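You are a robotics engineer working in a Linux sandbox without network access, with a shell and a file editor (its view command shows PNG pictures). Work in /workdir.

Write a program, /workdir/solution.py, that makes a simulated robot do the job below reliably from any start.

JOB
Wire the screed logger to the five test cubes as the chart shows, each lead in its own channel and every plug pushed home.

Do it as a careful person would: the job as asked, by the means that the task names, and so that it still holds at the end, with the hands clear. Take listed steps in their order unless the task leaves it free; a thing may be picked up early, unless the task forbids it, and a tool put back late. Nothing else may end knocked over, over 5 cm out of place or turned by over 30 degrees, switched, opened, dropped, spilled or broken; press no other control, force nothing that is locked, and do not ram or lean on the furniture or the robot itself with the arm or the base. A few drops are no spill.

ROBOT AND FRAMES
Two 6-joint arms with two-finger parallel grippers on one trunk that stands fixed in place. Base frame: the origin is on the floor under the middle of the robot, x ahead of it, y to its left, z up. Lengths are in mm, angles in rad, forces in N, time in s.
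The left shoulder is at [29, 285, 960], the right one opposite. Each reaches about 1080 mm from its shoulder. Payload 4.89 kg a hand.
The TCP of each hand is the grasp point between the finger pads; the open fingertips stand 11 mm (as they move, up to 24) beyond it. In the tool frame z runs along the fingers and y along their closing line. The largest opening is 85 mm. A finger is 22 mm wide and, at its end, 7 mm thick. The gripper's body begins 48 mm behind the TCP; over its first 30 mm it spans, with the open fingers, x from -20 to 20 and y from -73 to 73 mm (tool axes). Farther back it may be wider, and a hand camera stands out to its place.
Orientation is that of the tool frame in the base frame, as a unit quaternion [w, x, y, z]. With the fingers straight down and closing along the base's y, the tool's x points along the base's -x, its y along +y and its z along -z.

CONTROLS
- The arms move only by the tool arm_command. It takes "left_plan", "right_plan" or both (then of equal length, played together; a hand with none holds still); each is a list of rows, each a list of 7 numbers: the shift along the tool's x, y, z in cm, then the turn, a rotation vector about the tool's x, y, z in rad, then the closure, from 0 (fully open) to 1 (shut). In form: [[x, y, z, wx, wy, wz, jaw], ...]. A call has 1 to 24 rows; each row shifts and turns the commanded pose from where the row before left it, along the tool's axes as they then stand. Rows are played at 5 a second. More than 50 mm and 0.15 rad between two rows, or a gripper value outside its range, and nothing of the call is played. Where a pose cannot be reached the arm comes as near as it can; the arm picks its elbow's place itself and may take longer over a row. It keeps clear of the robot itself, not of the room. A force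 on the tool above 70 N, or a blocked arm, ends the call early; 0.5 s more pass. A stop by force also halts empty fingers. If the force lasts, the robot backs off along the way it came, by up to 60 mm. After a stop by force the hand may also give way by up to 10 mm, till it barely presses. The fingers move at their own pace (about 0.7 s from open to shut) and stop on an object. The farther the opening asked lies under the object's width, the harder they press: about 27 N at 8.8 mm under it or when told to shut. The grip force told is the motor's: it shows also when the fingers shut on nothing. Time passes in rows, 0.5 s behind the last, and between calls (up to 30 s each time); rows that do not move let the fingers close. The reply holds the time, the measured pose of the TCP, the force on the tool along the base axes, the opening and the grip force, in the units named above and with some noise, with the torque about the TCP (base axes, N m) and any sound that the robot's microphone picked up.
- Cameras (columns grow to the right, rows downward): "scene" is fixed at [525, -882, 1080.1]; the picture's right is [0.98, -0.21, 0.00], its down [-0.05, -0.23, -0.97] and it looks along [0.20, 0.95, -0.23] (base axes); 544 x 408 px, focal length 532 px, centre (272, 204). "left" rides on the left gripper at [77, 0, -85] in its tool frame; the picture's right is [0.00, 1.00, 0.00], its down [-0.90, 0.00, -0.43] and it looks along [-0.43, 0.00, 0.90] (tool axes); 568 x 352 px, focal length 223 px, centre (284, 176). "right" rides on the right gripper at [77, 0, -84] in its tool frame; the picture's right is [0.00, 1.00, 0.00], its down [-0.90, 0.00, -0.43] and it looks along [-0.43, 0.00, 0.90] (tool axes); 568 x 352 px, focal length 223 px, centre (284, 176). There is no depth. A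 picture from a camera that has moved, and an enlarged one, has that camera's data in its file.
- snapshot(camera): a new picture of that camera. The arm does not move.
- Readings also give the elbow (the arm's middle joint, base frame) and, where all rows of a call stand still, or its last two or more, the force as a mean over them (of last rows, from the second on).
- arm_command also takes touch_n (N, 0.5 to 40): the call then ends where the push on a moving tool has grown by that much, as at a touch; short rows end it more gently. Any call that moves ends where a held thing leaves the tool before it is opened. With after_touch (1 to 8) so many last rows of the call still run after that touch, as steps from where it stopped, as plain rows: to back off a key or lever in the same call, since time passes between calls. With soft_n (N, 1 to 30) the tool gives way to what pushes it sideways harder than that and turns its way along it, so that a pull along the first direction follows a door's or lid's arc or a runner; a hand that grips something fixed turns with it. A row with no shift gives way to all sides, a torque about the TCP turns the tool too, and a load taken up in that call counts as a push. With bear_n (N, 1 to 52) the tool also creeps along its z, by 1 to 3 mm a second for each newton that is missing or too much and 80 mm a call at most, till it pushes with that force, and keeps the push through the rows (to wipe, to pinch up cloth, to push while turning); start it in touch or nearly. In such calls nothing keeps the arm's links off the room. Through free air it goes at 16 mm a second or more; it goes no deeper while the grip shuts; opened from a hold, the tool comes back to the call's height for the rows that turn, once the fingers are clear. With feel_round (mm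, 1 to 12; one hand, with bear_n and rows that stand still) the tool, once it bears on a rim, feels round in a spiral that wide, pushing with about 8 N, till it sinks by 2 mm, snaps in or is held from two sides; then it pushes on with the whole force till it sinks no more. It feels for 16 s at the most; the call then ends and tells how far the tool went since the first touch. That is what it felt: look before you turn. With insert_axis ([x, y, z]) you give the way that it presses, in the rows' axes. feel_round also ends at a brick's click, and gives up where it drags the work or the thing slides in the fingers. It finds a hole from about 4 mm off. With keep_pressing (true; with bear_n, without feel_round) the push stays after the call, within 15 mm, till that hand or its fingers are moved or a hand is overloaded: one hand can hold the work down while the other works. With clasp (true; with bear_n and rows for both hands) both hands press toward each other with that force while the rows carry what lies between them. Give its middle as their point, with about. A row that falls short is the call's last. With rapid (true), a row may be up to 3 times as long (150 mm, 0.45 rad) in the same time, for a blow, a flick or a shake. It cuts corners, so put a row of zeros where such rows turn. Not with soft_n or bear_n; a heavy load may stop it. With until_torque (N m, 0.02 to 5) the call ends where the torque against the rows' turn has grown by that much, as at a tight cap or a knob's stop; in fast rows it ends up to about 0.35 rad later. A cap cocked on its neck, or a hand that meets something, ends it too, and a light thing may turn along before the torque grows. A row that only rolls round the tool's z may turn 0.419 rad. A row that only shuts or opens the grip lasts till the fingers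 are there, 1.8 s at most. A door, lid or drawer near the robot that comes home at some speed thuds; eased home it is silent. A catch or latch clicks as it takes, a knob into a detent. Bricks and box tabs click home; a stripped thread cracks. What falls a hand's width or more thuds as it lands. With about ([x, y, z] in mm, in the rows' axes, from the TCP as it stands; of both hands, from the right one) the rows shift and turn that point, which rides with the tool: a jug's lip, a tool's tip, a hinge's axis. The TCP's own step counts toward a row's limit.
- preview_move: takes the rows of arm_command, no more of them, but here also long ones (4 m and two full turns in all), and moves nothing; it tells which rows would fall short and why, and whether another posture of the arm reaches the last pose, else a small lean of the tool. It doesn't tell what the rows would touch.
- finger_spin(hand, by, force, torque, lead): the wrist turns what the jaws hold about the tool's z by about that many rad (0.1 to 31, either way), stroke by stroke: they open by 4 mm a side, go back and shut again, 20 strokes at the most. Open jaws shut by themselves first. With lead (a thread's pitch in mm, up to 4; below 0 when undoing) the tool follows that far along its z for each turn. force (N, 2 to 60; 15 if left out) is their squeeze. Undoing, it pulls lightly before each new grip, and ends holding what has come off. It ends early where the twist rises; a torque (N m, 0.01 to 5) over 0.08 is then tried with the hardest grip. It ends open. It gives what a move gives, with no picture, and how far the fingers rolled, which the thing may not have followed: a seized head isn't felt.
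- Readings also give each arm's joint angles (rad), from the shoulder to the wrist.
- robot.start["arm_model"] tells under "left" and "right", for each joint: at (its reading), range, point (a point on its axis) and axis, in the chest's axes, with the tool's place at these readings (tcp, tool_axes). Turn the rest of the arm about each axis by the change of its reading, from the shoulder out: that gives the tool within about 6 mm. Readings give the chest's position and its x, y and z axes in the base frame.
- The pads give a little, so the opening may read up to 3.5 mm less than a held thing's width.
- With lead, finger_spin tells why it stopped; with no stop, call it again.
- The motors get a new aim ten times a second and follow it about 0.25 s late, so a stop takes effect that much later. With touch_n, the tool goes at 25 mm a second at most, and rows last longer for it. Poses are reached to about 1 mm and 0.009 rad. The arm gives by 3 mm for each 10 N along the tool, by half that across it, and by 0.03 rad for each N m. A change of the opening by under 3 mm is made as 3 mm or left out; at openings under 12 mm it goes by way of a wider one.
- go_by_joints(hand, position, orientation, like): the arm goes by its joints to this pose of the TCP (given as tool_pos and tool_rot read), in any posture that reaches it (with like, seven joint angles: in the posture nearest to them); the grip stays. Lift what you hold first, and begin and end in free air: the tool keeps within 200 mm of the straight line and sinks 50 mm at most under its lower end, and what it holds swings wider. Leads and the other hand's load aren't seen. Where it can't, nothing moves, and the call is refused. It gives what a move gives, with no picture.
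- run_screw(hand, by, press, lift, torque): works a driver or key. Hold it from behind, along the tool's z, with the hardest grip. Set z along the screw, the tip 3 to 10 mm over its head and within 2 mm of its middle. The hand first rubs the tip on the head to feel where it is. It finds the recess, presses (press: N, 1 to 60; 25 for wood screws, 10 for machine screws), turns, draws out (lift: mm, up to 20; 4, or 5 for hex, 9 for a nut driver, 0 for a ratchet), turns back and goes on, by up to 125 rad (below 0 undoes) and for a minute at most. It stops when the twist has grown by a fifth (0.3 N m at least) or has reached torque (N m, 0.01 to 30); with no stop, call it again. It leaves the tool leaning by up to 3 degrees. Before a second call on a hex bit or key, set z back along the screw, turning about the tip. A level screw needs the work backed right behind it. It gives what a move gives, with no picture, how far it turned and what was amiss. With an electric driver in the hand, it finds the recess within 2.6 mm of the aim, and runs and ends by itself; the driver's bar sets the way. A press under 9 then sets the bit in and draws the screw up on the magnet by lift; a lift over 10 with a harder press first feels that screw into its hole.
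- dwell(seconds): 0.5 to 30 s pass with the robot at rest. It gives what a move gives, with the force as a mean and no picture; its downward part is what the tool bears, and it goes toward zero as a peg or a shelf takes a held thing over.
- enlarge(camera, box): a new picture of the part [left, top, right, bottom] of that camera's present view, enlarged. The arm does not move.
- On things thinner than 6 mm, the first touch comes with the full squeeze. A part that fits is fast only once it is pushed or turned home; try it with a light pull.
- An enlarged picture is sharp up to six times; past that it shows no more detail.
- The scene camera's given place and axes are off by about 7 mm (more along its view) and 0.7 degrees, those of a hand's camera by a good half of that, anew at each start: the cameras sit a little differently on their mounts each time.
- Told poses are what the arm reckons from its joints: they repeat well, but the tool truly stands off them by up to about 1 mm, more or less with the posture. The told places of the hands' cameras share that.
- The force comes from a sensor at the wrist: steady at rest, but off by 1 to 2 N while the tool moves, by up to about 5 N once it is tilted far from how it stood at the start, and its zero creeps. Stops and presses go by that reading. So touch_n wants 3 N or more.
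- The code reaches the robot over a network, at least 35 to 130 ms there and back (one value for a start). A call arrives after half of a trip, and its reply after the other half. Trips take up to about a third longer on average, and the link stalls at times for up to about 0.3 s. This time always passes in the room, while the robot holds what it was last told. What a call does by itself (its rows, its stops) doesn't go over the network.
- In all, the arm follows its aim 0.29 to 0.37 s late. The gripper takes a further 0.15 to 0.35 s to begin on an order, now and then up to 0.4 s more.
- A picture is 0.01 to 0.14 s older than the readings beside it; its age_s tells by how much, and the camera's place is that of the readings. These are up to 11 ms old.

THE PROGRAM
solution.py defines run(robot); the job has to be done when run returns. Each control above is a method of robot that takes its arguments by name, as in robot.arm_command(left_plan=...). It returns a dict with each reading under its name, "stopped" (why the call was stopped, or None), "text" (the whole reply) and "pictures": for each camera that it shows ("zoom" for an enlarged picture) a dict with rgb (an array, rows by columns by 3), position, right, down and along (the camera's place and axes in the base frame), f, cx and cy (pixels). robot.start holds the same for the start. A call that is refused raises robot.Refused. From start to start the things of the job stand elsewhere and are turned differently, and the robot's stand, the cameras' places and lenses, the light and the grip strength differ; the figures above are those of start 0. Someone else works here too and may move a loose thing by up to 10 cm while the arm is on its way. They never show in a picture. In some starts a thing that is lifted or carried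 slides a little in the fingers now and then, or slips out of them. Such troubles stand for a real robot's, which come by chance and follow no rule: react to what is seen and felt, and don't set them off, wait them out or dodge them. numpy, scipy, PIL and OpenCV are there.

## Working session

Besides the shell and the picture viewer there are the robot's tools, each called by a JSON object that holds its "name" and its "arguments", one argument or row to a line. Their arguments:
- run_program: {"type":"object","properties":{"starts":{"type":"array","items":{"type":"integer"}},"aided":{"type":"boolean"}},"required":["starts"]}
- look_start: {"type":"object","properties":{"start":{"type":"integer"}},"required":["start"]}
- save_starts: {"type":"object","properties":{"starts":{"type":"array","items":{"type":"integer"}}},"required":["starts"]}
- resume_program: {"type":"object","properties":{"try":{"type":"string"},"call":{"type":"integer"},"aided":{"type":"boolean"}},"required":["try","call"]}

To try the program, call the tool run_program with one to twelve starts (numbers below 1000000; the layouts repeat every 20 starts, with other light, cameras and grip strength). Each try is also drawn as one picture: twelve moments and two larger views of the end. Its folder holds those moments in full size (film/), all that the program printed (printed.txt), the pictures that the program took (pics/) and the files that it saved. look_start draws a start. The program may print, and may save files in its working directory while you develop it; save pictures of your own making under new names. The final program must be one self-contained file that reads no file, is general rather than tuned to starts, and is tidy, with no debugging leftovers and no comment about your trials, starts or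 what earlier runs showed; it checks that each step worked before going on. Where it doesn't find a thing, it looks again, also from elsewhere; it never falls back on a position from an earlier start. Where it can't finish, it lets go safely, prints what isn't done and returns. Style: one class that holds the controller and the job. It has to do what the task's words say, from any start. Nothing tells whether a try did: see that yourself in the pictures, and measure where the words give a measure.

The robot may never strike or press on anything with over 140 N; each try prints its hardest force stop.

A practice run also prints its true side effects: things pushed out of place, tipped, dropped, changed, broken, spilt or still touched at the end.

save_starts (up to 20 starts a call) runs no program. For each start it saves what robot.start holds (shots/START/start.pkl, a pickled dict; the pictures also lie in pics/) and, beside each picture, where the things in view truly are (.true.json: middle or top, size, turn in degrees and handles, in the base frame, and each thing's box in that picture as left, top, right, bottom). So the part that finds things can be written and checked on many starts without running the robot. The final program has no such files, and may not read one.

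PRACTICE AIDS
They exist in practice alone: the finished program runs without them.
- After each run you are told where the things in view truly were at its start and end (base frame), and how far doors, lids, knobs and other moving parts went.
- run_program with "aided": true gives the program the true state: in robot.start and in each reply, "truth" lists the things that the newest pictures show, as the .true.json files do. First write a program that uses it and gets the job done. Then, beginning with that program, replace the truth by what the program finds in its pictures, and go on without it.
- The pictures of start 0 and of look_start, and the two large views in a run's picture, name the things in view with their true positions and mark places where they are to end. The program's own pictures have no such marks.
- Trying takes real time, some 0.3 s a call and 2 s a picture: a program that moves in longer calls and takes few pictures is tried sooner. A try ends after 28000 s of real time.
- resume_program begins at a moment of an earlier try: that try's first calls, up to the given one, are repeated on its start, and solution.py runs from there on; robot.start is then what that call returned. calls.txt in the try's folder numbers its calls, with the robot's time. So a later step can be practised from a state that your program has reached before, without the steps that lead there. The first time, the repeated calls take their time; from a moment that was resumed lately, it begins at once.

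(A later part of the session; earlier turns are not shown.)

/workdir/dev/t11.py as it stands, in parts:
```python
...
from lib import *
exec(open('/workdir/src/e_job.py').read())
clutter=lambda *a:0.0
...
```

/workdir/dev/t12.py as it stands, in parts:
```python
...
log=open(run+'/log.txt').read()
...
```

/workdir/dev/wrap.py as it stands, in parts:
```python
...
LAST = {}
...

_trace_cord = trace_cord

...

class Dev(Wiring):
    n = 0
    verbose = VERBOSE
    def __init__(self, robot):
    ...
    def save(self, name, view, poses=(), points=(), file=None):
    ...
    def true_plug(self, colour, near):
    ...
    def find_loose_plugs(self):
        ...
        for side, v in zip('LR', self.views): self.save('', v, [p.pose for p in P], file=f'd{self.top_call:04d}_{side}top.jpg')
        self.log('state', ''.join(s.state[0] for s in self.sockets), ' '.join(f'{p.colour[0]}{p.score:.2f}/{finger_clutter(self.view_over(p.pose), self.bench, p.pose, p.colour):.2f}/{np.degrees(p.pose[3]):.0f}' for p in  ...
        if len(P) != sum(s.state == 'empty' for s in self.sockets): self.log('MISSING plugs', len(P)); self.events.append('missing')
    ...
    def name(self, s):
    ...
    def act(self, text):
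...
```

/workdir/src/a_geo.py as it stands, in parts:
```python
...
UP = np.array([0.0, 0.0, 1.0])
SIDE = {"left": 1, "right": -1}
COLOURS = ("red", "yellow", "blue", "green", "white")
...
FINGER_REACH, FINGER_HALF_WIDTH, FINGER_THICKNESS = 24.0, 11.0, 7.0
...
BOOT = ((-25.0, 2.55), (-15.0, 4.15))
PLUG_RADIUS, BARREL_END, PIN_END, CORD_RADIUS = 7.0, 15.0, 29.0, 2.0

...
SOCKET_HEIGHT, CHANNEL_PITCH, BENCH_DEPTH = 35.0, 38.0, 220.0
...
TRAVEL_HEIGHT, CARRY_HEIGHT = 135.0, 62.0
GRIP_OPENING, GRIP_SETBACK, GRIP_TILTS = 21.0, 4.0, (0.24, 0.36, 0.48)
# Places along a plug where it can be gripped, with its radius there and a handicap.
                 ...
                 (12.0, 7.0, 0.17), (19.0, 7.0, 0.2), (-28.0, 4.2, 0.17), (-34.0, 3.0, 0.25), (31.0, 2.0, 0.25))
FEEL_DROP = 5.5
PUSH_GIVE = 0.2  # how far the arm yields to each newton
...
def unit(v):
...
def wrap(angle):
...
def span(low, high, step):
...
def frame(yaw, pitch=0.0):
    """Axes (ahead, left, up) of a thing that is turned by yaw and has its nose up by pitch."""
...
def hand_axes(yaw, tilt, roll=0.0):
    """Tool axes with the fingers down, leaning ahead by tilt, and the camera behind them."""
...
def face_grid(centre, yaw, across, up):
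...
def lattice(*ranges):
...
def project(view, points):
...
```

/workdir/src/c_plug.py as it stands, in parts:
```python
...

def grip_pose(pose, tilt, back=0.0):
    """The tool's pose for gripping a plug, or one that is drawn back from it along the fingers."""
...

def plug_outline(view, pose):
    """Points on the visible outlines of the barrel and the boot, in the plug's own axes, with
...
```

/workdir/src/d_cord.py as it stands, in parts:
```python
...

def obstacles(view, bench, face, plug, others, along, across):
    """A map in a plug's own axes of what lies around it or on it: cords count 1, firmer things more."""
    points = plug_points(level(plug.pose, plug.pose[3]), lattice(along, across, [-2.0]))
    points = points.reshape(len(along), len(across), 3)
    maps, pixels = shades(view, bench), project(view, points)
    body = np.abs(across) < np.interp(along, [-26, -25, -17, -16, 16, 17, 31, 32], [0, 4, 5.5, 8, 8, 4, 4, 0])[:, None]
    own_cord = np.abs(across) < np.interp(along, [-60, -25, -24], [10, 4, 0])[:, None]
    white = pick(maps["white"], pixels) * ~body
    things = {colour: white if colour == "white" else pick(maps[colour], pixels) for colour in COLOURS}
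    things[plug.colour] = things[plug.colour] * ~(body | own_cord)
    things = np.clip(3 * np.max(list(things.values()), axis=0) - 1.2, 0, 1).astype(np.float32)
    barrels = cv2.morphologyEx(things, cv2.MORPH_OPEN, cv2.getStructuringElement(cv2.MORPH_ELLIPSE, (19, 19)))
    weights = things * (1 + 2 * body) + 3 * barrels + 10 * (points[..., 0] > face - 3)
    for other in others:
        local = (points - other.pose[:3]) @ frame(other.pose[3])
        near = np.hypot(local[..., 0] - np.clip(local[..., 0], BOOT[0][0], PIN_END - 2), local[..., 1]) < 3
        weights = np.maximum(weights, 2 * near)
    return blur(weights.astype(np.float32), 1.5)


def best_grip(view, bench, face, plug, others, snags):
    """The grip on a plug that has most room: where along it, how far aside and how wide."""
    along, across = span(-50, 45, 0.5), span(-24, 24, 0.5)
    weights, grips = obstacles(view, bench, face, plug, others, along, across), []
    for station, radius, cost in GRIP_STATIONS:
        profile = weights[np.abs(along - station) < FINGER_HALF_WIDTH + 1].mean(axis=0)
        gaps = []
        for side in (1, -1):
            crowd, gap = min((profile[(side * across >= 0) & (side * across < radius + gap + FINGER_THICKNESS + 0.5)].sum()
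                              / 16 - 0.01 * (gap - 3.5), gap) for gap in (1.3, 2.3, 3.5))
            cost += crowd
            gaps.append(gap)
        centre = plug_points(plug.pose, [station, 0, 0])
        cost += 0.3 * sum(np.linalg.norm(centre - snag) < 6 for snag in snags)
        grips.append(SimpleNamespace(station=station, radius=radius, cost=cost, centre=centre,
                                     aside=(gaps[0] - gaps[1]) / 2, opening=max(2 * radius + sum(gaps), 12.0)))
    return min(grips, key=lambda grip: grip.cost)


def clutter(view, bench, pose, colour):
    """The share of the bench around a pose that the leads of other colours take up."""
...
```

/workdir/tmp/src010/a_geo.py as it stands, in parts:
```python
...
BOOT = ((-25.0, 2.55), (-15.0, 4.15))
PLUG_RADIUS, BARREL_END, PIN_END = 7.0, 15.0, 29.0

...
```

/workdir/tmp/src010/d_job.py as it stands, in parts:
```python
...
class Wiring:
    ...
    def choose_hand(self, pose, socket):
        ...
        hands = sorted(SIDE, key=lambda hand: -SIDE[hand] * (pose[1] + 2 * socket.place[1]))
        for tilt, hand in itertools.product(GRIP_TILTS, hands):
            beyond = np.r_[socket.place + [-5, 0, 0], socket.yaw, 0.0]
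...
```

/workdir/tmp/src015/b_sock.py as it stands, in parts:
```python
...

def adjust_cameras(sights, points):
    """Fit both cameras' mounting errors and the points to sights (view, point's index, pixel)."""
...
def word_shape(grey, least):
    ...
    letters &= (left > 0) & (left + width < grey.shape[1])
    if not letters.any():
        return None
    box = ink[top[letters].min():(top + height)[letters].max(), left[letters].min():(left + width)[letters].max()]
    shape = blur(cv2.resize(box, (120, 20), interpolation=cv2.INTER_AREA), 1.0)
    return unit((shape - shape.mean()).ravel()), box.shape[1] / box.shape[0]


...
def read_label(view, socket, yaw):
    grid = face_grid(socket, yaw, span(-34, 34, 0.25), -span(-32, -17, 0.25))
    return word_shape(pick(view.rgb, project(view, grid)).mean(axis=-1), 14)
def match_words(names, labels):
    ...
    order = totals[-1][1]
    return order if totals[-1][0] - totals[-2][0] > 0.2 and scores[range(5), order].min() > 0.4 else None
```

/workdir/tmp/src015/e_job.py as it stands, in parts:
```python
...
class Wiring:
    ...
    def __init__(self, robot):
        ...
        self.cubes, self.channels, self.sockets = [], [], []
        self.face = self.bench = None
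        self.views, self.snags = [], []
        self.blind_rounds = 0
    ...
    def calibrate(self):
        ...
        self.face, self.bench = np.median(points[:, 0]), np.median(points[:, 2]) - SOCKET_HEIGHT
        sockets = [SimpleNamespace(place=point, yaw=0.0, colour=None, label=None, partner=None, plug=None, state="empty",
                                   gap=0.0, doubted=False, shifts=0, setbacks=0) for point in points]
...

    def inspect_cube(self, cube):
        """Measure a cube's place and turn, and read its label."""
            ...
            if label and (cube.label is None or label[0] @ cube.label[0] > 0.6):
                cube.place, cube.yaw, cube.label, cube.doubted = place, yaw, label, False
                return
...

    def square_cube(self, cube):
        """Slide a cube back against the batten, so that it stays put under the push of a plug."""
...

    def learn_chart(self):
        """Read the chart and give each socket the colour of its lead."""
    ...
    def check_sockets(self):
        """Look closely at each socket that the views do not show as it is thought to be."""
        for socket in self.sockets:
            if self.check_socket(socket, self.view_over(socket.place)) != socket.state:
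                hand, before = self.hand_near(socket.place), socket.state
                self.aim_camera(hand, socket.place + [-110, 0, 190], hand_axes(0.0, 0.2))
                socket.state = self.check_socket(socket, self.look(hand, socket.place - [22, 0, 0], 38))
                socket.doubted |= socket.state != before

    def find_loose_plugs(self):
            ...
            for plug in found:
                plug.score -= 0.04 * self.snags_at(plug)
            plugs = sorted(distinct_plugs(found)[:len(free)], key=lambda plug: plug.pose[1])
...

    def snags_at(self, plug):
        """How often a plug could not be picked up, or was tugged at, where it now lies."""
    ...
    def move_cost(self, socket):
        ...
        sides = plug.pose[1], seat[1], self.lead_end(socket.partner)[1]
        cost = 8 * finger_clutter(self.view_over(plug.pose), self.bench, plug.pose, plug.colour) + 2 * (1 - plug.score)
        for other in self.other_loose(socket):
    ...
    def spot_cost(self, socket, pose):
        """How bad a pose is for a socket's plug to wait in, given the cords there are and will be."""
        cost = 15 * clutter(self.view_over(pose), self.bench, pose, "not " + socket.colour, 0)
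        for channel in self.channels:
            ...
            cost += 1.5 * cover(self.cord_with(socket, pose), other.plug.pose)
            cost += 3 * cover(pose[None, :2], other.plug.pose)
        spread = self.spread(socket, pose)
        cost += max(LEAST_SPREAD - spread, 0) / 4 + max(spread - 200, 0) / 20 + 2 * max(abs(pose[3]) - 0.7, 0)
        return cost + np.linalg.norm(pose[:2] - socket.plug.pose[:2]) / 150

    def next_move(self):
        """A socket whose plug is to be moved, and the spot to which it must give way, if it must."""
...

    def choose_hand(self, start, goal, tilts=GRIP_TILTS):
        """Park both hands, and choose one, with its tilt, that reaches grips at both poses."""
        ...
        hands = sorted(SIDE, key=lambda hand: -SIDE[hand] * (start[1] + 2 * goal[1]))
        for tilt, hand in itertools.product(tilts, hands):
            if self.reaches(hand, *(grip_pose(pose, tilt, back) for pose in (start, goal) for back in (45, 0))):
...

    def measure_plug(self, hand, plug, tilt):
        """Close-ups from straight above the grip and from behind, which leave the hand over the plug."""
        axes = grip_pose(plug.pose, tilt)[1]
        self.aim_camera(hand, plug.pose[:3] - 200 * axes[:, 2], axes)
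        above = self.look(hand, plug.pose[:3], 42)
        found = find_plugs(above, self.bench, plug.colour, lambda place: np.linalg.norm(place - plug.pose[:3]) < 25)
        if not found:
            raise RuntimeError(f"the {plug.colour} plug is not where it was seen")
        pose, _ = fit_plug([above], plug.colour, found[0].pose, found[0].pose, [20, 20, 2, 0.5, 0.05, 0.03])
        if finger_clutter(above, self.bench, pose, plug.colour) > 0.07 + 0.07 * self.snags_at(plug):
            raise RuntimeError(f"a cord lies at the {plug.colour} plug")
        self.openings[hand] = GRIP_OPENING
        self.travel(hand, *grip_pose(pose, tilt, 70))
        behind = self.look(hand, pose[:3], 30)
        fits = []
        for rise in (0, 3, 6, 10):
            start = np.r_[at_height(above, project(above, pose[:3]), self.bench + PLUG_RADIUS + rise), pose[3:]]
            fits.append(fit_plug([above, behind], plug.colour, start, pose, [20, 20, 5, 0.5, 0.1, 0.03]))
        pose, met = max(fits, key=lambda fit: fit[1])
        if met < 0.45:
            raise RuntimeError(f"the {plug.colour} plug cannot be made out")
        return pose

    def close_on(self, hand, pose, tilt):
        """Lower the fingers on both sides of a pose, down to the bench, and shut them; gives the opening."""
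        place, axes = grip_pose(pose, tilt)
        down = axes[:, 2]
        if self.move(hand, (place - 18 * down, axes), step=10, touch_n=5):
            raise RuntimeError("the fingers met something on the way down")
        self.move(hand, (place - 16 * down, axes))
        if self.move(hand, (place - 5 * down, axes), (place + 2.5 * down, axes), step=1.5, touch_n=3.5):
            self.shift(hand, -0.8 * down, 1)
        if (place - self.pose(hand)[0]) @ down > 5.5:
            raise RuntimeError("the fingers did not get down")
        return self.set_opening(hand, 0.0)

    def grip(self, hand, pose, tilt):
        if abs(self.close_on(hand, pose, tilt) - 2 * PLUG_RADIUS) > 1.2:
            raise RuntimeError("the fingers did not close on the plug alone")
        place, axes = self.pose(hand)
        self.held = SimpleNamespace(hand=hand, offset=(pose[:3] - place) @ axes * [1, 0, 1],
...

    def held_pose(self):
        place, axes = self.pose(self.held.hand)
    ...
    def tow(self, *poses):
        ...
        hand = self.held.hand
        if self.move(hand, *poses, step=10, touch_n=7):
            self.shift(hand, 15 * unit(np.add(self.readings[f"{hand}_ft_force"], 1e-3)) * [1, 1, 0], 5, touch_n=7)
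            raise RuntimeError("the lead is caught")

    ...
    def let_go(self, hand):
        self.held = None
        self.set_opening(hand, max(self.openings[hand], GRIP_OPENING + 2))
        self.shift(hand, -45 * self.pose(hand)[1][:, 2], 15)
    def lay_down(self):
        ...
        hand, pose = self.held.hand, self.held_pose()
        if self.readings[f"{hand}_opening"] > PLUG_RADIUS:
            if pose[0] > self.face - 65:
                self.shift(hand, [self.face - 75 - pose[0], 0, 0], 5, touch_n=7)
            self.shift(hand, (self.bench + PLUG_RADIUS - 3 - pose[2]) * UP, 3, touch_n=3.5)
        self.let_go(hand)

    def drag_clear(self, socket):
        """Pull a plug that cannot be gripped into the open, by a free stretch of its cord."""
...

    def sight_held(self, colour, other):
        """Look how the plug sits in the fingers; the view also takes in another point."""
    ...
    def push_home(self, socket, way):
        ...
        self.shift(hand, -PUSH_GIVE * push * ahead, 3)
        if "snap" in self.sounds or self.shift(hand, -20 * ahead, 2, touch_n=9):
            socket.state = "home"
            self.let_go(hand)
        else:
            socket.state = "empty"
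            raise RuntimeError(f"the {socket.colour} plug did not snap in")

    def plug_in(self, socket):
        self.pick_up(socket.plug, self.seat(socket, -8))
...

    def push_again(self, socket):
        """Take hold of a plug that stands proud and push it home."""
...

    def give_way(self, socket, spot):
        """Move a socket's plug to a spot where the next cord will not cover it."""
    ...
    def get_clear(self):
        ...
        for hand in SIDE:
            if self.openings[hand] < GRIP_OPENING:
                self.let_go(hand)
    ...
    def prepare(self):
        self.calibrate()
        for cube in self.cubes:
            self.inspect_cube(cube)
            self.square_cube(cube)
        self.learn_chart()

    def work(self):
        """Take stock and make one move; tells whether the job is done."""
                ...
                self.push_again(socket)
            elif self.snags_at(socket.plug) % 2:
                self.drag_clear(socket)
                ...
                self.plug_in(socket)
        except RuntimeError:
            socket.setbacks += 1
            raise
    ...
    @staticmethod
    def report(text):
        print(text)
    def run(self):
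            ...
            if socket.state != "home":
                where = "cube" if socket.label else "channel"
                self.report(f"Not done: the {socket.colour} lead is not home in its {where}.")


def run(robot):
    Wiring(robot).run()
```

View /workdir/tmp/m.png

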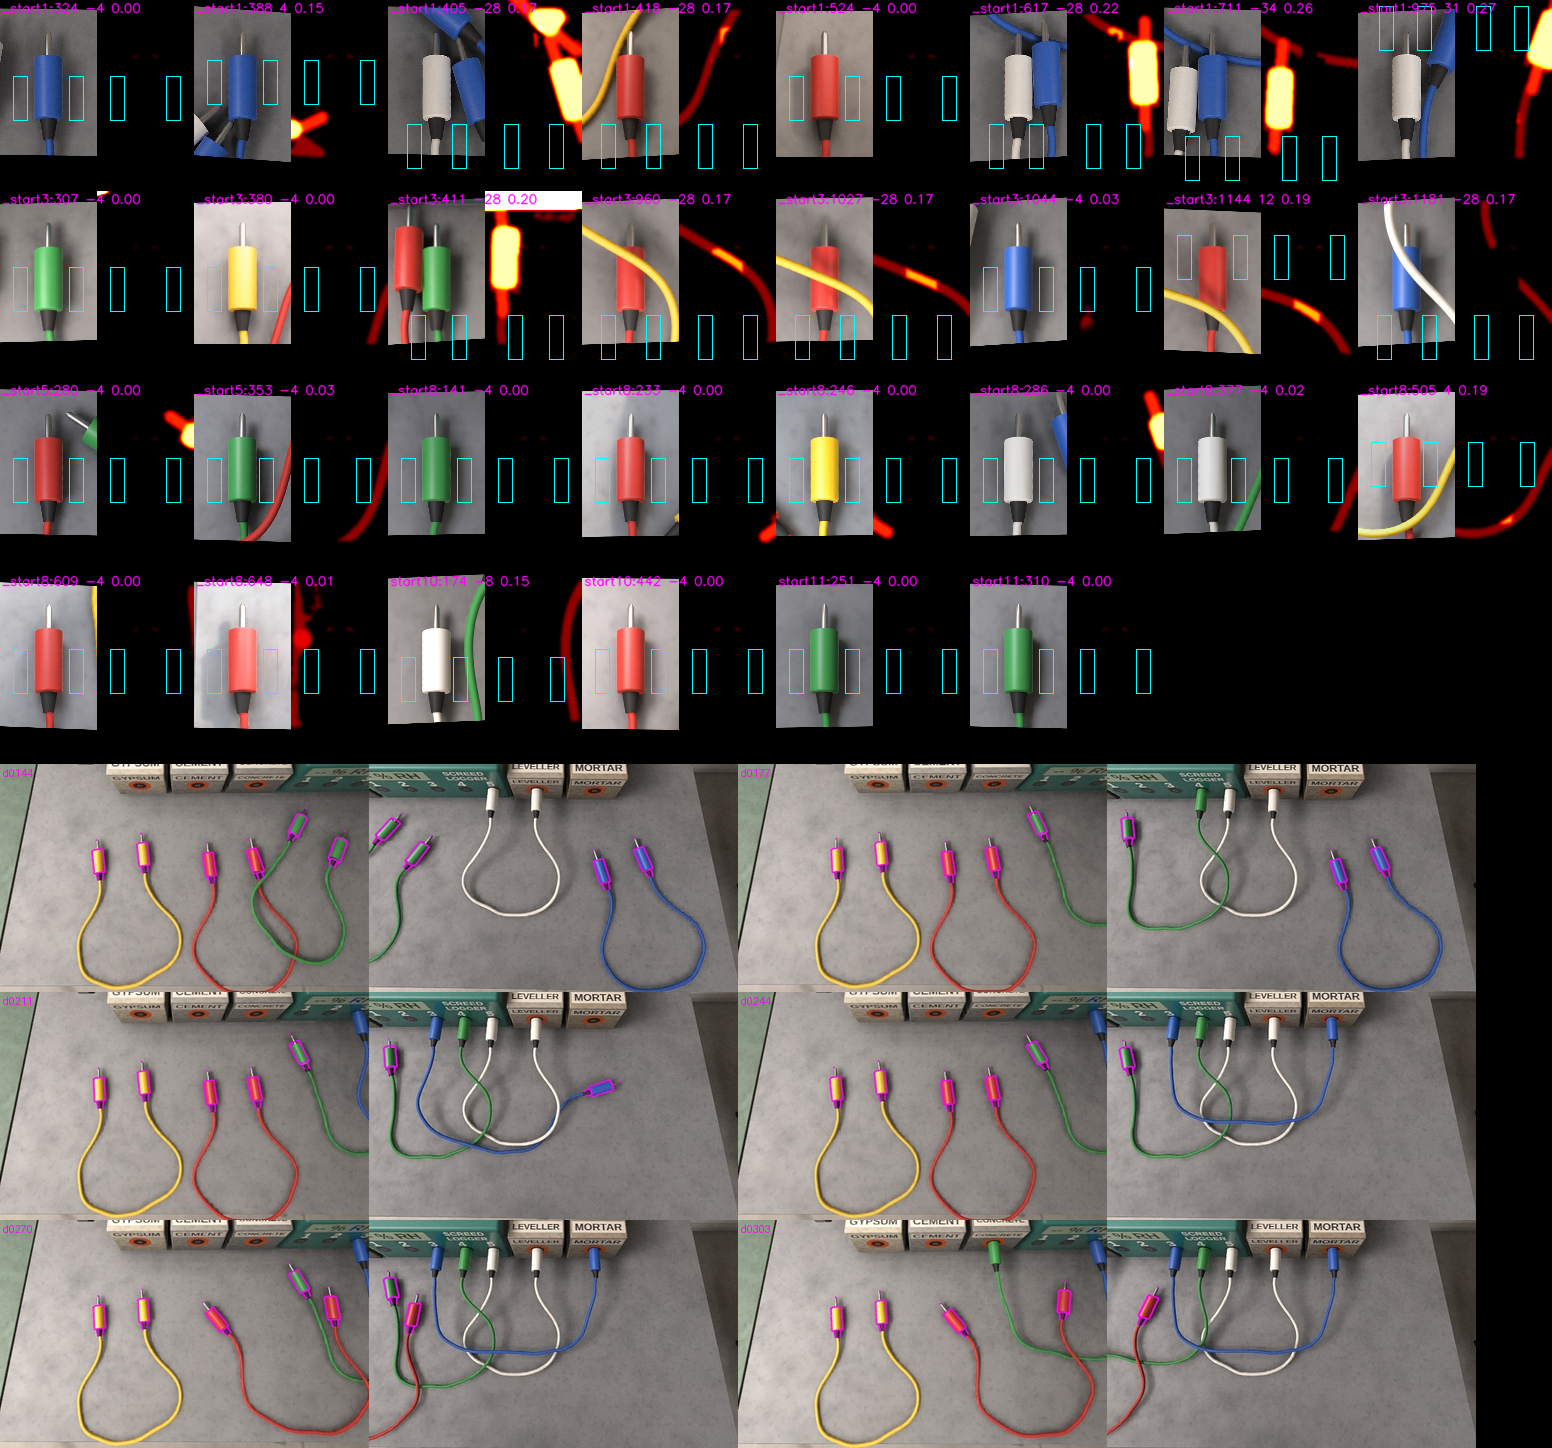

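```bash
cd /workdir && cat > tmp/x.py <<'P'
exec(open('/workdir/dev/lib.py').read())
D=pickle.load(open('/workdir/tmp/tops.pkl','rb'))
for run,n,face,bench,y0,st,V in D:
    if run=='015_start12' and n in (176,302):
        for v in V:
            v.rgb=v.rgb.astype(np.float32)
            for col in ('green','red'):
                print(n,v.hand,col,[(p.pose[:4].round(1).tolist(),round(p.score,2)) for p in find_plugs(v,bench,col,lambda p:p[0]<face-8)], face,bench)
P
python tmp/x.py; grep "cal face\|\] plug" runs/015_start12/log.txt | cut -c1-160
```

```text
176 right green [([754.4, 38.1, 746.4, -0.5], 0.97), ([785.7, 89.2, 746.4, -0.5], 0.91)] 838.33 739.35
176 right red [] 838.33 739.35
176 left green [([787.5, 82.5, 746.4, 0.3], 0.98)] 838.33 739.35
176 left red [([736.3, 209.6, 746.4, 0.1], 0.99), ([742.2, 150.6, 746.4, 0.1], 0.99)] 838.33 739.35
302 right green [([790.0, 84.7, 746.4, 0.4], 0.98)] 838.33 739.35
302 right red [([752.7, 45.5, 746.4, 0.0], 0.92)] 838.33 739.35
302 left green [] 838.33 739.35
302 left red [([738.5, 200.3, 746.4, 0.7], 1.0), ([764.0, 51.3, 746.4, -0.3], 0.93)] 838.33 739.35
[48 t60] cal face 838.33 bench 739.35 y0 11.03
[84 t110] plug white [713.2 -95.4 746.5] [3.2 1.2] 1.03 met 0.82 clutter 0.00 true [712.  -96.1 747.    3.   90. ]
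[117 t174] plug white [720.4 -35.8 746.8] [37.4  1.1] 1.02 met 0.94 clutter 0.01 true [719.4 -37.2 747.   37.   90. ]
[150 t237] plug green [756.2  36.8 746.2] [-32.2   1.3] 1.01 met 0.92 clutter 0.00 true [755.3  36.1 747.  -32.   90. ]
[183 t299] plug blue [ 735.  -212.1  747.5] [16.6  0.6] 1.01 met 0.95 clutter 0.01 true [ 734.1 -212.6  747.    16.    90. ]
[217 t370] plug blue [ 749.7 -212.5  747.2] [-72.5   0.9] 1.00 met 0.88 clutter 0.00 true [ 749.4 -214.1  747.   -73.    90. ]
[250 t428] plug red [742.2 149.6 747.1] [5.4 1. ] 1.01 met 0.95 clutter 0.00 true [742.  148.8 747.    5.   90. ]
[276 t480] plug green [787.9  83.3 747.2] [20.8  1. ] 1.01 met 0.82 clutter 0.01 true [788.1  82.3 747.   21.   90. ]
[309 t542] plug red [763.4  50.8 747.2] [-15.9   1.1] 1.01 met 0.86 clutter 0.00 true [763.1  50.6 747.  -16.   90. ]
[342 t601] plug red [739.5 201.5 747. ] [35.6  1.1] 1.01 met 0.67 clutter 0.00 true [739.4 200.9 747.   35.   90. ]
[367 t648] plug yellow [750.2 298.  746.9] [8.6 1.1] 1.01 met 0.98 clutter 0.00 true [750.  296.7 747.    8.   90. ]
[401 t720] plug yellow [732.5 278.6 747.2] [76.   1.2] 1.00 met 0.97 clutter 0.00 true [733.5 277.1 747.   76.   90. ]
[434 t779] plug red [770.  193.4 746.8] [25.2  1.3] 1.01 met 0.92 clutter 0.01 true [770.2 192.2 747.   25.   90. ]
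```

```bash
cd /workdir && cat > tmp/ed.py <<'P'
def sub(f, pairs):
    s=open(f).read()
    for p in pairs:
        if len(p)==2:
            assert s.count(p[0])==1,(s.count(p[0]),p[0]); s=s.replace(*p)
        else:
            a=s.index(p[0]); b=s.index(p[1],a); s=s[:a]+p[2]+s[b:]
    open(f,'w').write(s)
P
cat > tmp/e1.py <<'P'
import sys; sys.path.insert(0,'/workdir/tmp')
from ed import sub
sub('/workdir/src/d_cord.py',[
('def obstacles(','def clutter(','''def obstacles(view, bench, face, plug, others, along, across):
    """A map, in a plug's own axes, of what lies around it or on it: cords count 1, firmer things more."""
    points = plug_points(level(plug.pose, plug.pose[3]), lattice(along, across, [0.0]))
    points = points.reshape(len(along), len(across), 3)
    maps, pixels = shades(view, bench), project(view, points)
    aside = np.abs(across) - 2.5 * pixel_size(view, plug.pose[:3])
    body = aside < np.interp(along, [-26, -25, -17, -16, 16, 17, 31, 32], [-9, 3, 4.5, 7.3, 7.3, 3, 3, -9])[:, None]
    own_cord = aside < np.interp(along, [-60, -25, -24], [9, 3, -9])[:, None]
    shown = {colour: pick(maps[colour], pixels) for colour in COLOURS}
    shown["white"] *= ~body
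    shown[plug.colour] *= ~(body | own_cord)
    things = np.clip(3 * np.max(list(shown.values()), axis=0) - 1.2, 0, 1)
    barrels = cv2.morphologyEx(things, cv2.MORPH_OPEN, cv2.getStructuringElement(cv2.MORPH_ELLIPSE, (19, 19)))
    weights = things * (1 + 2 * body) + 3 * barrels + 10 * (points[..., 0] > face - 3)
    for other in others:
        ahead, left, _ = np.moveaxis((points - other.pose[:3]) @ frame(other.pose[3]), -1, 0)
        weights = np.maximum(weights, 2 * (np.hypot(ahead - np.clip(ahead, BOOT[0][0], PIN_END - 2), left) < 3))
    return blur(weights.astype(np.float32), 1.5)


def best_grip(view, bench, face, plug, others, snags):
    """The grip on a plug that leaves the fingers most room, and has not failed before."""
    along, across = span(-50, 45, 0.5), span(-24, 24, 0.5)
    weights, grips = obstacles(view, bench, face, plug, others, along, across), []
    gaps = np.array([1.3, 2.3, 3.5])
    for station, radius, handicap in GRIP_STATIONS:
        profile = weights[np.abs(along - station) < FINGER_HALF_WIDTH + 1].mean(axis=0)
        outward = np.array([across, -across])[:, None]
        swept = (outward >= 0) & (outward < radius + gaps[:, None] + FINGER_THICKNESS + 0.5)
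        crowds = swept @ profile / 16 + 0.01 * (gaps.max() - gaps)
        left, right = gaps[crowds.argmin(axis=1)]
        centre = plug_points(plug.pose, [station, 0, 0])
        cost = handicap + crowds.min(axis=1).sum() + 0.3 * sum(np.linalg.norm(centre - snag) < 6 for snag in snags)
        grips.append(SimpleNamespace(station=station, aside=(left - right) / 2, width=2 * radius, centre=centre,
                                     opening=max(2 * radius + left + right, 12.0), firm=handicap < 0.1, cost=cost))
    return min(grips, key=lambda grip: grip.cost)


''')])
sub('/workdir/src/c_plug.py',[
('def grip_pose(','def plug_outline(','''def grip_pose(pose, tilt, back=0.0, grip=BARREL_GRIP):
    """The tool's pose for gripping a plug, or one that is drawn back from it along the fingers."""
    axes = hand_axes(pose[3], tilt + pose[4])
    depth = (PLUG_RADIUS - 0.7 - FINGER_HALF_WIDTH * np.sin(tilt)) / np.cos(tilt)
    return plug_points(pose, [grip.station, grip.aside, 0]) + (depth - FINGER_REACH - back) * axes[:, 2], axes


''')])
sub('/workdir/src/a_geo.py',[
('GRIP_OPENING, GRIP_SETBACK','FEEL_DROP','''GRIP_TILTS = (0.24, 0.36, 0.48)
BARREL_GRIP = SimpleNamespace(station=-4.0, aside=0.0, width=2 * PLUG_RADIUS, opening=21.0, firm=True)
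# Places along a plug where it can be gripped, each with the radius there and a handicap.
# Only the first two are firm enough to push it home; the others serve to move it into the open.
GRIP_STATIONS = ((-4, 7, 0.0), (-8, 7, 0.02), (-14, 7, 0.15), (-20, 7, 0.17), (4, 7, 0.15), (12, 7, 0.17),
                 (19, 7, 0.2), (-28, 4.2, 0.17), (-34, 3, 0.25), (31, 2, 0.25))
TUG = 4.5  # a cord that is pulled harder than this drags its cube or the logger along
'''),
("PLUG_RADIUS, BARREL_END, PIN_END, CORD_RADIUS = 7.0, 15.0, 29.0, 2.0","PLUG_RADIUS, BARREL_END, PIN_END = 7.0, 15.0, 29.0")])
sub('/workdir/src/b_sock.py',[
('def adjust_cameras(','''def lettering(view, socket, yaw, margin=0):
    """The logger's face over its middle socket, as seen from straight before it; a pixel is a millimetre."""
    grid = face_grid(socket, yaw, span(-90 - margin, 90 + margin, 1), -span(-45 - margin, -11 + margin, 1))
    return pick(view.rgb, project(view, grid)).mean(axis=-1)


def find_lettering(view, pattern, socket):
    """Where the middle socket is now and how the logger is turned, with the score of the match."""
    for search in (100, 20, 4):
        matches = []
        for yaw in span(-0.5, 0.5, 0.01 if search < 10 else 0.05):
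            scores = cv2.matchTemplate(lettering(view, socket, yaw, search), pattern, cv2.TM_CCOEFF_NORMED)
            row, column = np.unravel_index(scores.argmax(), scores.shape)
            across, down = peak(scores[row], column) - search, peak(scores[:, column], row) - search
            matches.append((scores[row, column], yaw, across, down))
        score, yaw, across, down = max(matches)
        middle = socket - across * frame(yaw)[:, 1] + (28 - down) * UP
        socket = at_height(view, project(view, middle), socket[2] + 28) - 28 * UP
    return socket, yaw, score


def adjust_cameras('''),
('''    if not letters.any():
        return None
''','''    if not letters.any():
        return None
    letters &= np.abs(height - np.median(height[letters])) < 0.3 * height.clip(max=np.median(height[letters]))
    if not letters.any():
        return None
'''),
("span(-34, 34, 0.25)","span(-33, 33, 0.25)"),
("scores[range(5), order].min() > 0.4","np.sort(scores[range(5), order])[1] > 0.5"),
])
sub('/workdir/src/e_job.py',[
("        self.face = self.bench = None\n","        self.face = self.bench = self.pattern = None\n"),
('''        sockets = [SimpleNamespace(place=point''','    def inspect_cube(','''        sockets = [SimpleNamespace(kind="cube" if index < 5 else "channel", place=point, yaw=0.0, colour=None, label=None,
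                                   partner=None, plug=None, state="empty", gap=0.0, doubted=False, shifts=0, setbacks=0)
                   for index, point in enumerate(points)]
        self.cubes, self.channels, self.pattern = sockets[:5], sockets[5:], None

'''),
("cube.place, cube.yaw, cube.label, cube.doubted = place, yaw, label, False","cube.place, cube.yaw, cube.label = place, yaw, label"),
('    def square_cube(','    def learn_chart(','''    def inspect_logger(self, middle):
        """Learn the logger's lettering, or measure by it where the logger has got to."""
        hand = self.hand_near(middle.place)
        for offset, margin in (([-170, 0, 190], 70), ([-240, 30, 260], 150)):
            self.aim_camera(hand, middle.place + offset, hand_axes(0.0, 0.38))
            view = self.look(hand, middle.place + 20 * UP, margin)
            if self.pattern is None:
                self.pattern = lettering(view, middle.place, middle.yaw)
                return
            place, yaw, score = find_lettering(view, self.pattern, middle.place)
            if score > 0.6:
                for index, channel in enumerate(self.channels):
                    channel.place, channel.yaw = place + (2 - index) * CHANNEL_PITCH * frame(yaw)[:, 1], yaw
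                return
        raise RuntimeError("the logger was not found")

    def settle(self, socket):
        """See where a socket's cube, or the logger, stands and slide it back against the batten if
        it is off it, so that it stays put under the push of a plug."""
        socket.doubted = False
        if socket.kind == "cube":
            middle, inspect, askew = socket, self.inspect_cube, 0.035
        else:
            middle, inspect, askew = self.channels[2], self.inspect_logger, 0.015
        inspect(middle)
        hand, axes = self.hand_near(middle.place), hand_axes(0.0, 0.45)
        for _ in range(3):
            if abs(middle.yaw) < askew and middle.place[0] > self.face - 2:
                return
            start = middle.place - axes @ [-FINGER_HALF_WIDTH, 0, FINGER_REACH] - [16, 0, 2]
            self.openings[self.take_turn(hand)] = 31.0
            self.travel(hand, start + 40 * UP, axes)
            if self.move(hand, (start, axes), touch_n=5):
                raise RuntimeError(f"something is in the way before a {socket.kind}")
            self.shift(hand, [self.face + 20 - middle.place[0], 0, 0], 2, touch_n=16)
            self.shift(hand, [-12, 0, 0], 10)
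            inspect(middle)

'''),
('''                hand, before = self.hand_near(socket.place), socket.state
''','''                self.settle(socket)
                hand = self.hand_near(socket.place)
'''),
('''                socket.doubted |= socket.state != before
''',''),
('''                plug.score -= 0.04 * self.snags_at(plug)''','''                plug.score -= 0.04 * self.snags_at(plug.pose)'''),
('    def snags_at(','    # -----','''    def snags_at(self, pose):
        """How often a plug could not be found or got hold of near a pose."""
        return sum(np.linalg.norm(place - pose[:3]) < 15 for place in self.snags)

    def grip_for(self, plug, view):
        others = [socket.plug for socket in self.sockets if socket.plug and socket.plug is not plug]
        return best_grip(view, self.bench, self.face, plug, others, self.snags)

'''),
("cost = 8 * finger_clutter(self.view_over(plug.pose), self.bench, plug.pose, plug.colour) + 2 * (1 - plug.score)",
 "cost = 8 * self.grip_for(plug, self.view_over(plug.pose)).cost + 2 * (1 - plug.score)"),
('''cost = 15 * clutter(self.view_over(pose), self.bench, pose, "not " + socket.colour, 0)''',
 '''cost = 20 * clutter(self.view_over(pose), self.bench, pose, socket.colour) + self.snags_at(pose)'''),
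("cost += 3 * cover(pose[None, :2], other.plug.pose)","cost += 3 * cover(pose[None, :2], other.plug.pose, 48)"),
(" + max(spread - 200, 0) / 20 + 2 * max(abs(pose[3]) - 0.7, 0)"," + max(spread - 200, 0) / 20"),
('    def next_move(','    def choose_hand(','''    def best_spot(self, socket, cord=None):
        """Where a socket's plug should wait, clear of a coming cord, with the cost of that spot."""
        places = lattice(self.face - np.array([70, 85, 100, 125]), socket.plug.pose[1] + span(-132, 132, 6),
                         [self.bench + PLUG_RADIUS])
        sides = [other.place[1] for other in self.sockets]
        spots = [level(place) for place in places if min(sides) - 140 < place[1] < max(sides) + 110]
        costs = [self.spot_cost(socket, spot) + (0 if cord is None else 5 * cover(cord, spot)) for spot in spots]
        return spots[np.argmin(costs)], min(costs)

    def next_move(self):
        """A socket whose plug is to be moved, and the spot to which it must give way, if it must."""
        socket = min((socket for socket in self.sockets if socket.plug), key=self.move_cost)
        cord = self.cord_with(socket, self.seat(socket))
        for other in self.other_loose(socket):
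            if other.shifts < 2 and cover(cord, other.plug.pose) > 0.7:
                spot, cost = self.best_spot(other, cord)
                if cost < 3.0:
                    return other, spot
        return socket, None

'''),
("def choose_hand(self, start, goal, tilts=GRIP_TILTS):","def choose_hand(self, start, goal):"),
("itertools.product(tilts, hands)","itertools.product(GRIP_TILTS, hands)"),
('    def measure_plug(','    def held_pose(','''    def measure_plug(self, hand, plug, tilt):
        """Measure a plug in close-ups from straight above and from behind, which leave the hand over
        it. Gives the grip to take."""
        axes = grip_pose(plug.pose, tilt)[1]
        self.aim_camera(hand, plug.pose[:3] - 200 * axes[:, 2], axes)
        above = self.look(hand, plug.pose[:3], 54)
        found = find_plugs(above, self.bench, plug.colour, lambda place: np.linalg.norm(place - plug.pose[:3]) < 25)
        if not found:
            raise RuntimeError(f"the {plug.colour} plug is not where it was seen")
        pose = min(found, key=lambda other: np.linalg.norm(other.pose - plug.pose) / 50 - other.score).pose
        plug.pose, _ = fit_plug([above], plug.colour, pose, pose, [20, 20, 2, 0.5, 0.05, 0.03])
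        grip = self.grip_for(plug, above)
        self.openings[hand] = BARREL_GRIP.opening
        self.travel(hand, *grip_pose(plug.pose, tilt, 70))
        behind = self.look(hand, plug.pose[:3], 30)
        fits = []
        for rise in (0, 3, 6, 10):
            place = at_height(above, project(above, plug.pose[:3]), self.bench + PLUG_RADIUS + rise)
            fits.append(fit_plug([above, behind], plug.colour, np.r_[place, plug.pose[3:]], plug.pose,
                                 [20, 20, 5, 0.5, 0.1, 0.03]))
        pose, met = max(fits, key=lambda fit: fit[1])
        if met > 0.45:
            plug.pose = pose
        elif not self.snags_at(plug.pose):
            raise RuntimeError(f"the {plug.colour} plug cannot be made out")
        return grip

    def take_hold(self, hand, pose, tilt, grip):
        """Lower the fingers on both sides of a plug, down to the bench, and shut them on it."""
        place, axes = grip_pose(pose, tilt, 0, grip)
        down = axes[:, 2]
        if grip.opening != self.openings[hand]:
            self.set_opening(hand, grip.opening + 10)
            self.openings[hand] = grip.opening
        self.move(hand, (place - 45 * down, axes), step=10, touch_n=5)
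        if self.move(hand, (place - 18 * down, axes), step=10, touch_n=5):
            raise RuntimeError("the fingers met something on the way down")
        self.move(hand, (place - 16 * down, axes))
        for force in (3.5, 8):
            touched = self.move(hand, (place + 2.5 * down, axes), step=1.5, touch_n=force)
            if (place - self.pose(hand)[0]) @ down < 4.8:
                break
        else:
            self.set_opening(hand, grip.opening + 16)
            self.shift(hand, -45 * down, 15)
            raise RuntimeError("the fingers came down on something, and have spread to push it aside")
        if touched:
            self.shift(hand, -0.25 * force * down, 1)
        play = 1.2 if grip.width == BARREL_GRIP.width else 3.0
        if not max(grip.width - play, 1.5) < self.set_opening(hand, 0.0) < grip.width + play:
            raise RuntimeError("the fingers did not close on the plug alone")
        place, axes = self.pose(hand)
        self.held = SimpleNamespace(hand=hand, offset=(pose[:3] - place) @ axes * [1, 0, 1],
                                    axis=unit(frame(*pose[3:5])[:, 0] @ axes * [1, 0, 1]))

    def pick_up(self, plug, goal):
        """Grip a plug with a hand that also reaches the goal, and back its pin out from under any cord.
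        Tells whether the grip is firm."""
        grip = None
        try:
            hand, tilt = self.choose_hand(plug.pose, goal)
            grip = self.measure_plug(hand, plug, tilt)
            self.take_hold(hand, plug.pose, tilt, grip)
            start = self.held_pose()
            raised, back = start[:3] + 6 * UP, 28 * (grip.station < 0) * frame(start[3])[:, 0]
            self.tow(self.holding(raised, start[3]), self.holding(raised - back, start[3]))
        except RuntimeError:
            self.snags.append(grip.centre if grip else plug.pose[:3])
            raise
        return grip.firm

'''),
('''        if self.move(hand, *poses, step=10, touch_n=7):
            self.shift(hand, 15 * unit(np.add(self.readings[f"{hand}_ft_force"], 1e-3)) * [1, 1, 0], 5, touch_n=7)
''','''        if self.move(hand, *poses, step=10, touch_n=TUG):
            self.shift(hand, 15 * unit(np.add(self.readings[f"{hand}_ft_force"], 1e-3)) * [1, 1, 0], 5, touch_n=TUG)
'''),
("max(self.openings[hand], GRIP_OPENING + 2)","max(self.openings[hand], BARREL_GRIP.opening + 2)"),
('''        if self.readings[f"{hand}_opening"] > PLUG_RADIUS:''','''        if self.readings[f"{hand}_opening"] > 1.5:'''),
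("0, 0], 5, touch_n=7)\n","0, 0], 5, touch_n=TUG)\n"),
('    def drag_clear(','    # -----',''),
('''        if "snap" in self.sounds or self.shift(hand, -20 * ahead, 2, touch_n=9):
            socket.state = "home"
            self.let_go(hand)
        else:
            socket.state = "empty"
            raise RuntimeError(f"the {socket.colour} plug did not snap in")
''','''        if "snap" not in self.sounds and not self.shift(hand, -24 * ahead, 1.2, touch_n=3.5):
            socket.state = "empty"
            raise RuntimeError(f"the {socket.colour} plug did not snap in")
        socket.state, socket.doubted = "home", "snap" not in self.sounds
        self.let_go(hand)
'''),
('    def plug_in(','    def push_again(','''    def move_plug(self, socket, spot):
        """Plug a socket's plug in. With a spot, or where no firm grip can be had, lay it there or
        somewhere else in the open."""
        firm = self.pick_up(socket.plug, self.seat(socket, -8) if spot is None else spot)
        if spot is None and firm:
            socket.doubted = True
            self.push_home(socket, self.enter(socket))
            return
        if spot is None:
            self.snags.append(socket.plug.pose[:3])
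            spot, _ = self.best_spot(socket)
        socket.shifts += 1
        self.carry(spot[:3] + 12 * UP, spot[3])
        self.lay_down()

'''),
('''        self.openings[hand] = GRIP_OPENING
        self.travel(hand, *grip_pose(pose, tilt, 50))
        self.grip(hand, pose, tilt)
''','''        self.openings[hand], socket.doubted = BARREL_GRIP.opening, True
        self.travel(hand, *grip_pose(pose, tilt, 50))
        self.take_hold(hand, pose, tilt, BARREL_GRIP)
'''),
('    def give_way(','    # -----',''),
("if self.openings[hand] < GRIP_OPENING:","if self.openings[hand] < BARREL_GRIP.opening:"),
('''        for cube in self.cubes:
            self.inspect_cube(cube)
            self.square_cube(cube)
''','''        for socket in self.cubes + self.channels[:1]:
            self.settle(socket)
'''),
('''        for cube in self.cubes:
            if cube.doubted:
                cube.doubted = False
                self.inspect_cube(cube)
                self.square_cube(cube)
''','''        for socket in self.sockets:
            if socket.doubted:
                self.settle(socket)
'''),
('''            elif self.snags_at(socket.plug) % 2:''','        except RuntimeError:\n            socket.setbacks','''            else:
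                self.move_plug(socket, spot)
'''),
('''                where = "cube" if socket.label else "channel"
''',''),
("in its {where}.","in its {socket.kind}."),
])
sub('/workdir/dev/wrap.py',[
('_trace_cord = trace_cord','class Dev',''),
("{finger_clutter(self.view_over(p.pose), self.bench, p.pose, p.colour):.2f}","{self.grip_for(p, self.view_over(p.pose)).cost:.2f}"),
('    def measure_plug(','    def sight_held(','''    def measure_plug(self, hand, plug, tilt):
        LAST['fits'] = []; g = None
        try:
            g = super().measure_plug(hand, plug, tilt); return g
        finally:
            if LAST['fits']:
                views, (pose, met) = max(LAST['fits'][1:] or LAST['fits'], key=lambda f: f[1][1])
                pts = [] if g is None else plug_points(pose, [[g.station + a, g.aside + s * (g.opening / 2 + b), 0] for a in (-11, 0, 11) for s in (1, -1) for b in (0, 7)])
                for v in views: self.save('near', v, [pose], pts)
                self.log('plug', plug.colour, pose[:3], np.degrees(pose[3:5]), float(pose[5]), 'met', met, 'clutter', float(g.cost) if g else -1.0, 'grip', g and (g.station, round(float(g.aside), 1), round(float(g.opening), 1)), 'true', self.true_plug(plug.colour, pose))
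                if g and not g.firm: self.events.append(f'@{g.station}')
            else: self.save('near', self.lastview)

    def take_hold(self, hand, pose, tilt, grip):
        try: return super().take_hold(hand, pose, tilt, grip)
        finally:
            place, axes = grip_pose(pose, tilt, 0, grip)
            self.log('grip miss(tool)', (self.pose(hand)[0] - place) @ axes, 'op', self.readings[hand + '_opening'], 'force', self.readings[hand + '_grip_force'])

    def inspect_logger(self, m):
        try: super().inspect_logger(m)
        finally: self.save('logger', self.lastview, points=[c.place for c in self.channels])
        self.log('logger', m.place, 'yaw', float(np.degrees(m.yaw)), 'dx', float(m.place[0] - self.face))

    def best_spot(self, s, cord=None):
        r = super().best_spot(s, cord); self.log('spot', self.name(s), r[0][:2], float(r[1])); return r

'''),
('    def plug_in(','    def push_again(','''    def move_plug(self, s, spot):
        self.act(('' if spot is None else '>') + self.name(s)); super().move_plug(s, spot)

'''),
('    def drag_clear(','    def report(',''),
])
P
python tmp/e1.py && dev/build.sh quiet && python dev/t12.py | head -8
```

```text
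1498 lines
69 ['red', 'yellow', 'blue', 'green', 'white']
[[ 0.98 -0.    0.18 -0.02 -0.05]
 [-0.01  0.97  0.21 -0.11  0.02]
 [-0.05 -0.   -0.14  0.1   0.96]
 [ 0.18  0.19  0.93 -0.02 -0.17]
 [-0.01 -0.07 -0.02  0.98  0.09]]
73 ['red', 'yellow', 'blue', 'green', 'white']
[[ 0.97 -0.01  0.17 -0.03 -0.05]
```

```bash
cd /workdir && cat > tmp/e2.py <<'P'
import sys; sys.path.insert(0,'/workdir/tmp')
from ed import sub
sub('/workdir/src/e_job.py',[
('''        self.move(hand, (place - 45 * down, axes), step=10, touch_n=5)
        if self.move(hand, (place - 18 * down, axes), step=10, touch_n=5):''','''        if self.move(hand, (place - 45 * down, axes), (place - 18 * down, axes), step=10, touch_n=5):'''),
("-0.25 * force * down","-0.8 * down")])
sub('/workdir/dev/wrap.py',[
('''def run(robot):
    job = Dev(robot); t = time.time()
''','''def restore(job):
    S = STATE
    job.camera_errors = {h: np.array(e) for h, e in S['errors'].items()}; job.face, job.bench = S['face'], S['bench']
    names = {c[0]: c for c in COLOURS}
    places = S['cubes'] + [[S['face'], S['y0'] + (2 - i) * 38, S['bench'] + 35] for i in range(5)]
    socks = [SimpleNamespace(kind='cube' if i < 5 else 'channel', place=np.array(p), yaw=0.0, colour=names[c], label=None, partner=None, plug=None,
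             state={'h': 'home', 'e': 'empty', 'p': 'proud'}[s], gap=0.0, doubted=False, shifts=0, setbacks=0) for i, (p, c, s) in enumerate(zip(places, 'rygwbrybgw', S['state']))]
    for s in socks: s.partner = [o for o in socks if o.colour == s.colour and o is not s][0]
    job.sockets, job.cubes, job.channels = socks, socks[:5], socks[5:]
    job.log('cal face', job.face, 'bench', job.bench, 'y0', S['y0'])
    for c in job.cubes: job.log('cube', c.place)
    job.get_clear(); job.settle(job.channels[0]); job.get_clear()
    if S.get('yank'):
        s = job.sockets[S['yank']]; pose = job.seat(s); hand, tilt = job.choose_hand(pose, pose)
        job.openings[hand] = 21.0; job.travel(hand, *grip_pose(pose, tilt, 50)); job.take_hold(hand, pose, tilt, BARREL_GRIP)
        job.shift(hand, [-22, 5, 0], 2, touch_n=12); job.let_go(hand); job.get_clear()


def run(robot):
    job = Dev(robot); t = time.time()
    if STATE: restore(job)
''')])
P
python tmp/e2.py; cat > dev/build.sh <<'E'
#!/bin/bash
# build.sh [final|quiet|verbose] [RUN CALL [yank]]
cd /workdir
python - "$@" <<'P'
import sys,glob,re,json
parts=[open(f).read().strip('\n') for f in sorted(glob.glob('src/[a-z]_*.py'))]
s='\n\n\n'.join(parts)+'\n'; state=None
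if len(sys.argv)>2:
    log=open(f'runs/{sys.argv[2]}/log.txt').read(); n=int(sys.argv[3])
    nums=lambda t:[float(x) for x in re.findall(r'-?\d+\.?\d*',t)]
    m=list(re.finditer(r'cal face (\S+) bench (\S+) y0 (\S+)',log))[-1]
    state=dict(face=float(m[1]),bench=float(m[2]),y0=float(m[3]),cubes=[nums(x) for x in re.findall(r'\] cube (\[.*?\])',log[m.end():])][:5],
      errors={h:json.loads(re.findall(rf'look \d+ {h} (\[.*\])',log)[-1]) for h in('left','right')},
      state=[st for c,st in re.findall(r'\[(\d+) t\d+\] state (\w+)',log) if int(c)<=n][-1],yank=int(sys.argv[4]) if len(sys.argv)>4 else 0)
    print(state)
if sys.argv[1]!='final': s+=f"\nVERBOSE = {sys.argv[1]=='verbose'}\nSTATE = {state!r}\n"+open('dev/wrap.py').read()
compile(s,'solution.py','exec'); open('solution.py','w').write(s); print(len(s.splitlines()),'lines')
P
E
dev/build.sh quiet 015_start3 457 9; sed -n 455,459p runs/015_start3/calls.txt | cut -c1-100
```

```text
{'face': 888.33, 'bench': 739.67, 'y0': -41.02, 'cubes': [[887.9, 251.5, 774.9], [888.0, 173.4, 774.8], [888.2, 95.6, 774.8], [888.2, -177.3, 774.7], [887.9, -255.3, 774.7]], 'errors': {'left': [4.0076, 0.9889, -1.0131, -0.0001, -0.002, -0.0036], 'right': [3.1776, 2.048, -1.0489, 0.0031, 0.0038, 0.003]}, 'state': 'hhehhehhhh', 'yank': 9}
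1517 lines
455 840.7 s arm_command
456 840.8 s enlarge
457 843.4 s arm_command
458 847.7 s arm_command
459 848.8 s arm_command
```

{"name": "resume_program", "arguments": {
  "try": "015_start3",
  "call": 457,
  "aided": true
}}

```text
start 3: the program crashed; ended at 843 s after 0 calls; force stops 0; side effects: none; picture: runs/016_start3/film.png
truly, at the start (base frame, mm): red lead middle [703.0, 93.0, 744.0]; red plug middle [772.0, 168.0, 747.0], turned -61.0 degrees; red plug middle [808.0, 111.0, 747.0], turned -65.0 degrees; yellow lead middle [645.0, 294.0, 739.0]; yellow plug middle [740.0, 333.0, 747.0], turned -84.0 degrees; yellow plug middle [746.0, 275.0, 747.0], turned -84.0 degrees; blue lead middle [682.0, -261.0, 744.0]; blue plug middle [782.0, -239.0, 747.0], turned -94.0 degrees; blue plug middle [779.0, -299.0, 747.0], turned -94.0 degrees; green lead middle [706.0, 50.0, 744.0]; green plug middle [807.0, 21.0, 747.0], turned -122.0 degrees; green plug middle [772.0, -28.0, 747.0], turned -122.0 degrees; white lead middle [676.0, -168.0, 742.0]; white plug middle [762.0, -111.0, 747.0], turned -73.0 degrees; white plug middle [780.0, -169.0, 747.0], turned -73.0 degrees; mortar cube middle [923.0, -254.0, 775.0], turned -90.0 degrees
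truly, at the end (base frame, mm): red lead middle [776.0, 149.0, 750.0]; red plug middle [875.0, 251.0, 775.0], turned -89.0 degrees; red plug middle [861.0, 64.0, 748.0], turned -92.0 degrees; yellow lead middle [780.0, 87.0, 759.0]; yellow plug middle [875.0, 174.0, 775.0], turned -90.0 degrees; yellow plug middle [876.0, -2.0, 775.0], turned -90.0 degrees; blue lead middle [784.0, -146.0, 761.0]; blue plug middle [875.0, -41.0, 775.0], turned -89.0 degrees; blue plug middle [875.0, -254.0, 775.0], turned -90.0 degrees; green lead middle [767.0, -17.0, 751.0]; green plug middle [853.0, 49.0, 747.0], turned -92.0 degrees; green plug middle [876.0, -78.0, 775.0], turned -90.0 degrees; white lead middle [779.0, -147.0, 755.0]; white plug middle [875.0, -116.0, 775.0], turned -90.0 degrees; white plug middle [876.0, -176.0, 775.0], turned -90.0 degrees; dark stain pot middle [713.0, 565.0, 763.0], turned -90.0 degrees
Traceback (most recent call last):
  File "solution.py", line 1514, in run
    job = Dev(robot); t = time.time()
  File "solution.py", line 1348, in __init__
    super().__init__(robot)
    ~~~~~~~~~~~~~~~~^^^^^^^
  File "solution.py", line 641, in __init__
    view, (place, axes) = self.view_of(hand, robot.start["pictures"][hand]), self.pose(hand)
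                                             ~~~~~~~~~~~~~~~~~~~~~~~^^^^^^
KeyError: 'left'
```

```bash
cd /workdir && python - <<'P'
import sys; sys.path.insert(0,'/workdir/tmp')
from ed import sub
sub('/workdir/dev/wrap.py',[("        super().__init__(robot)\n","""        for h in SIDE:
            if h not in robot.start.get('pictures', {}):
                robot.start.setdefault('pictures', {})[h] = robot.snapshot(camera=h)['pictures'][h]
        super().__init__(robot)
""")])
P
dev/build.sh quiet 015_start3 457 9 >/dev/null
```

```text
(no output)
```

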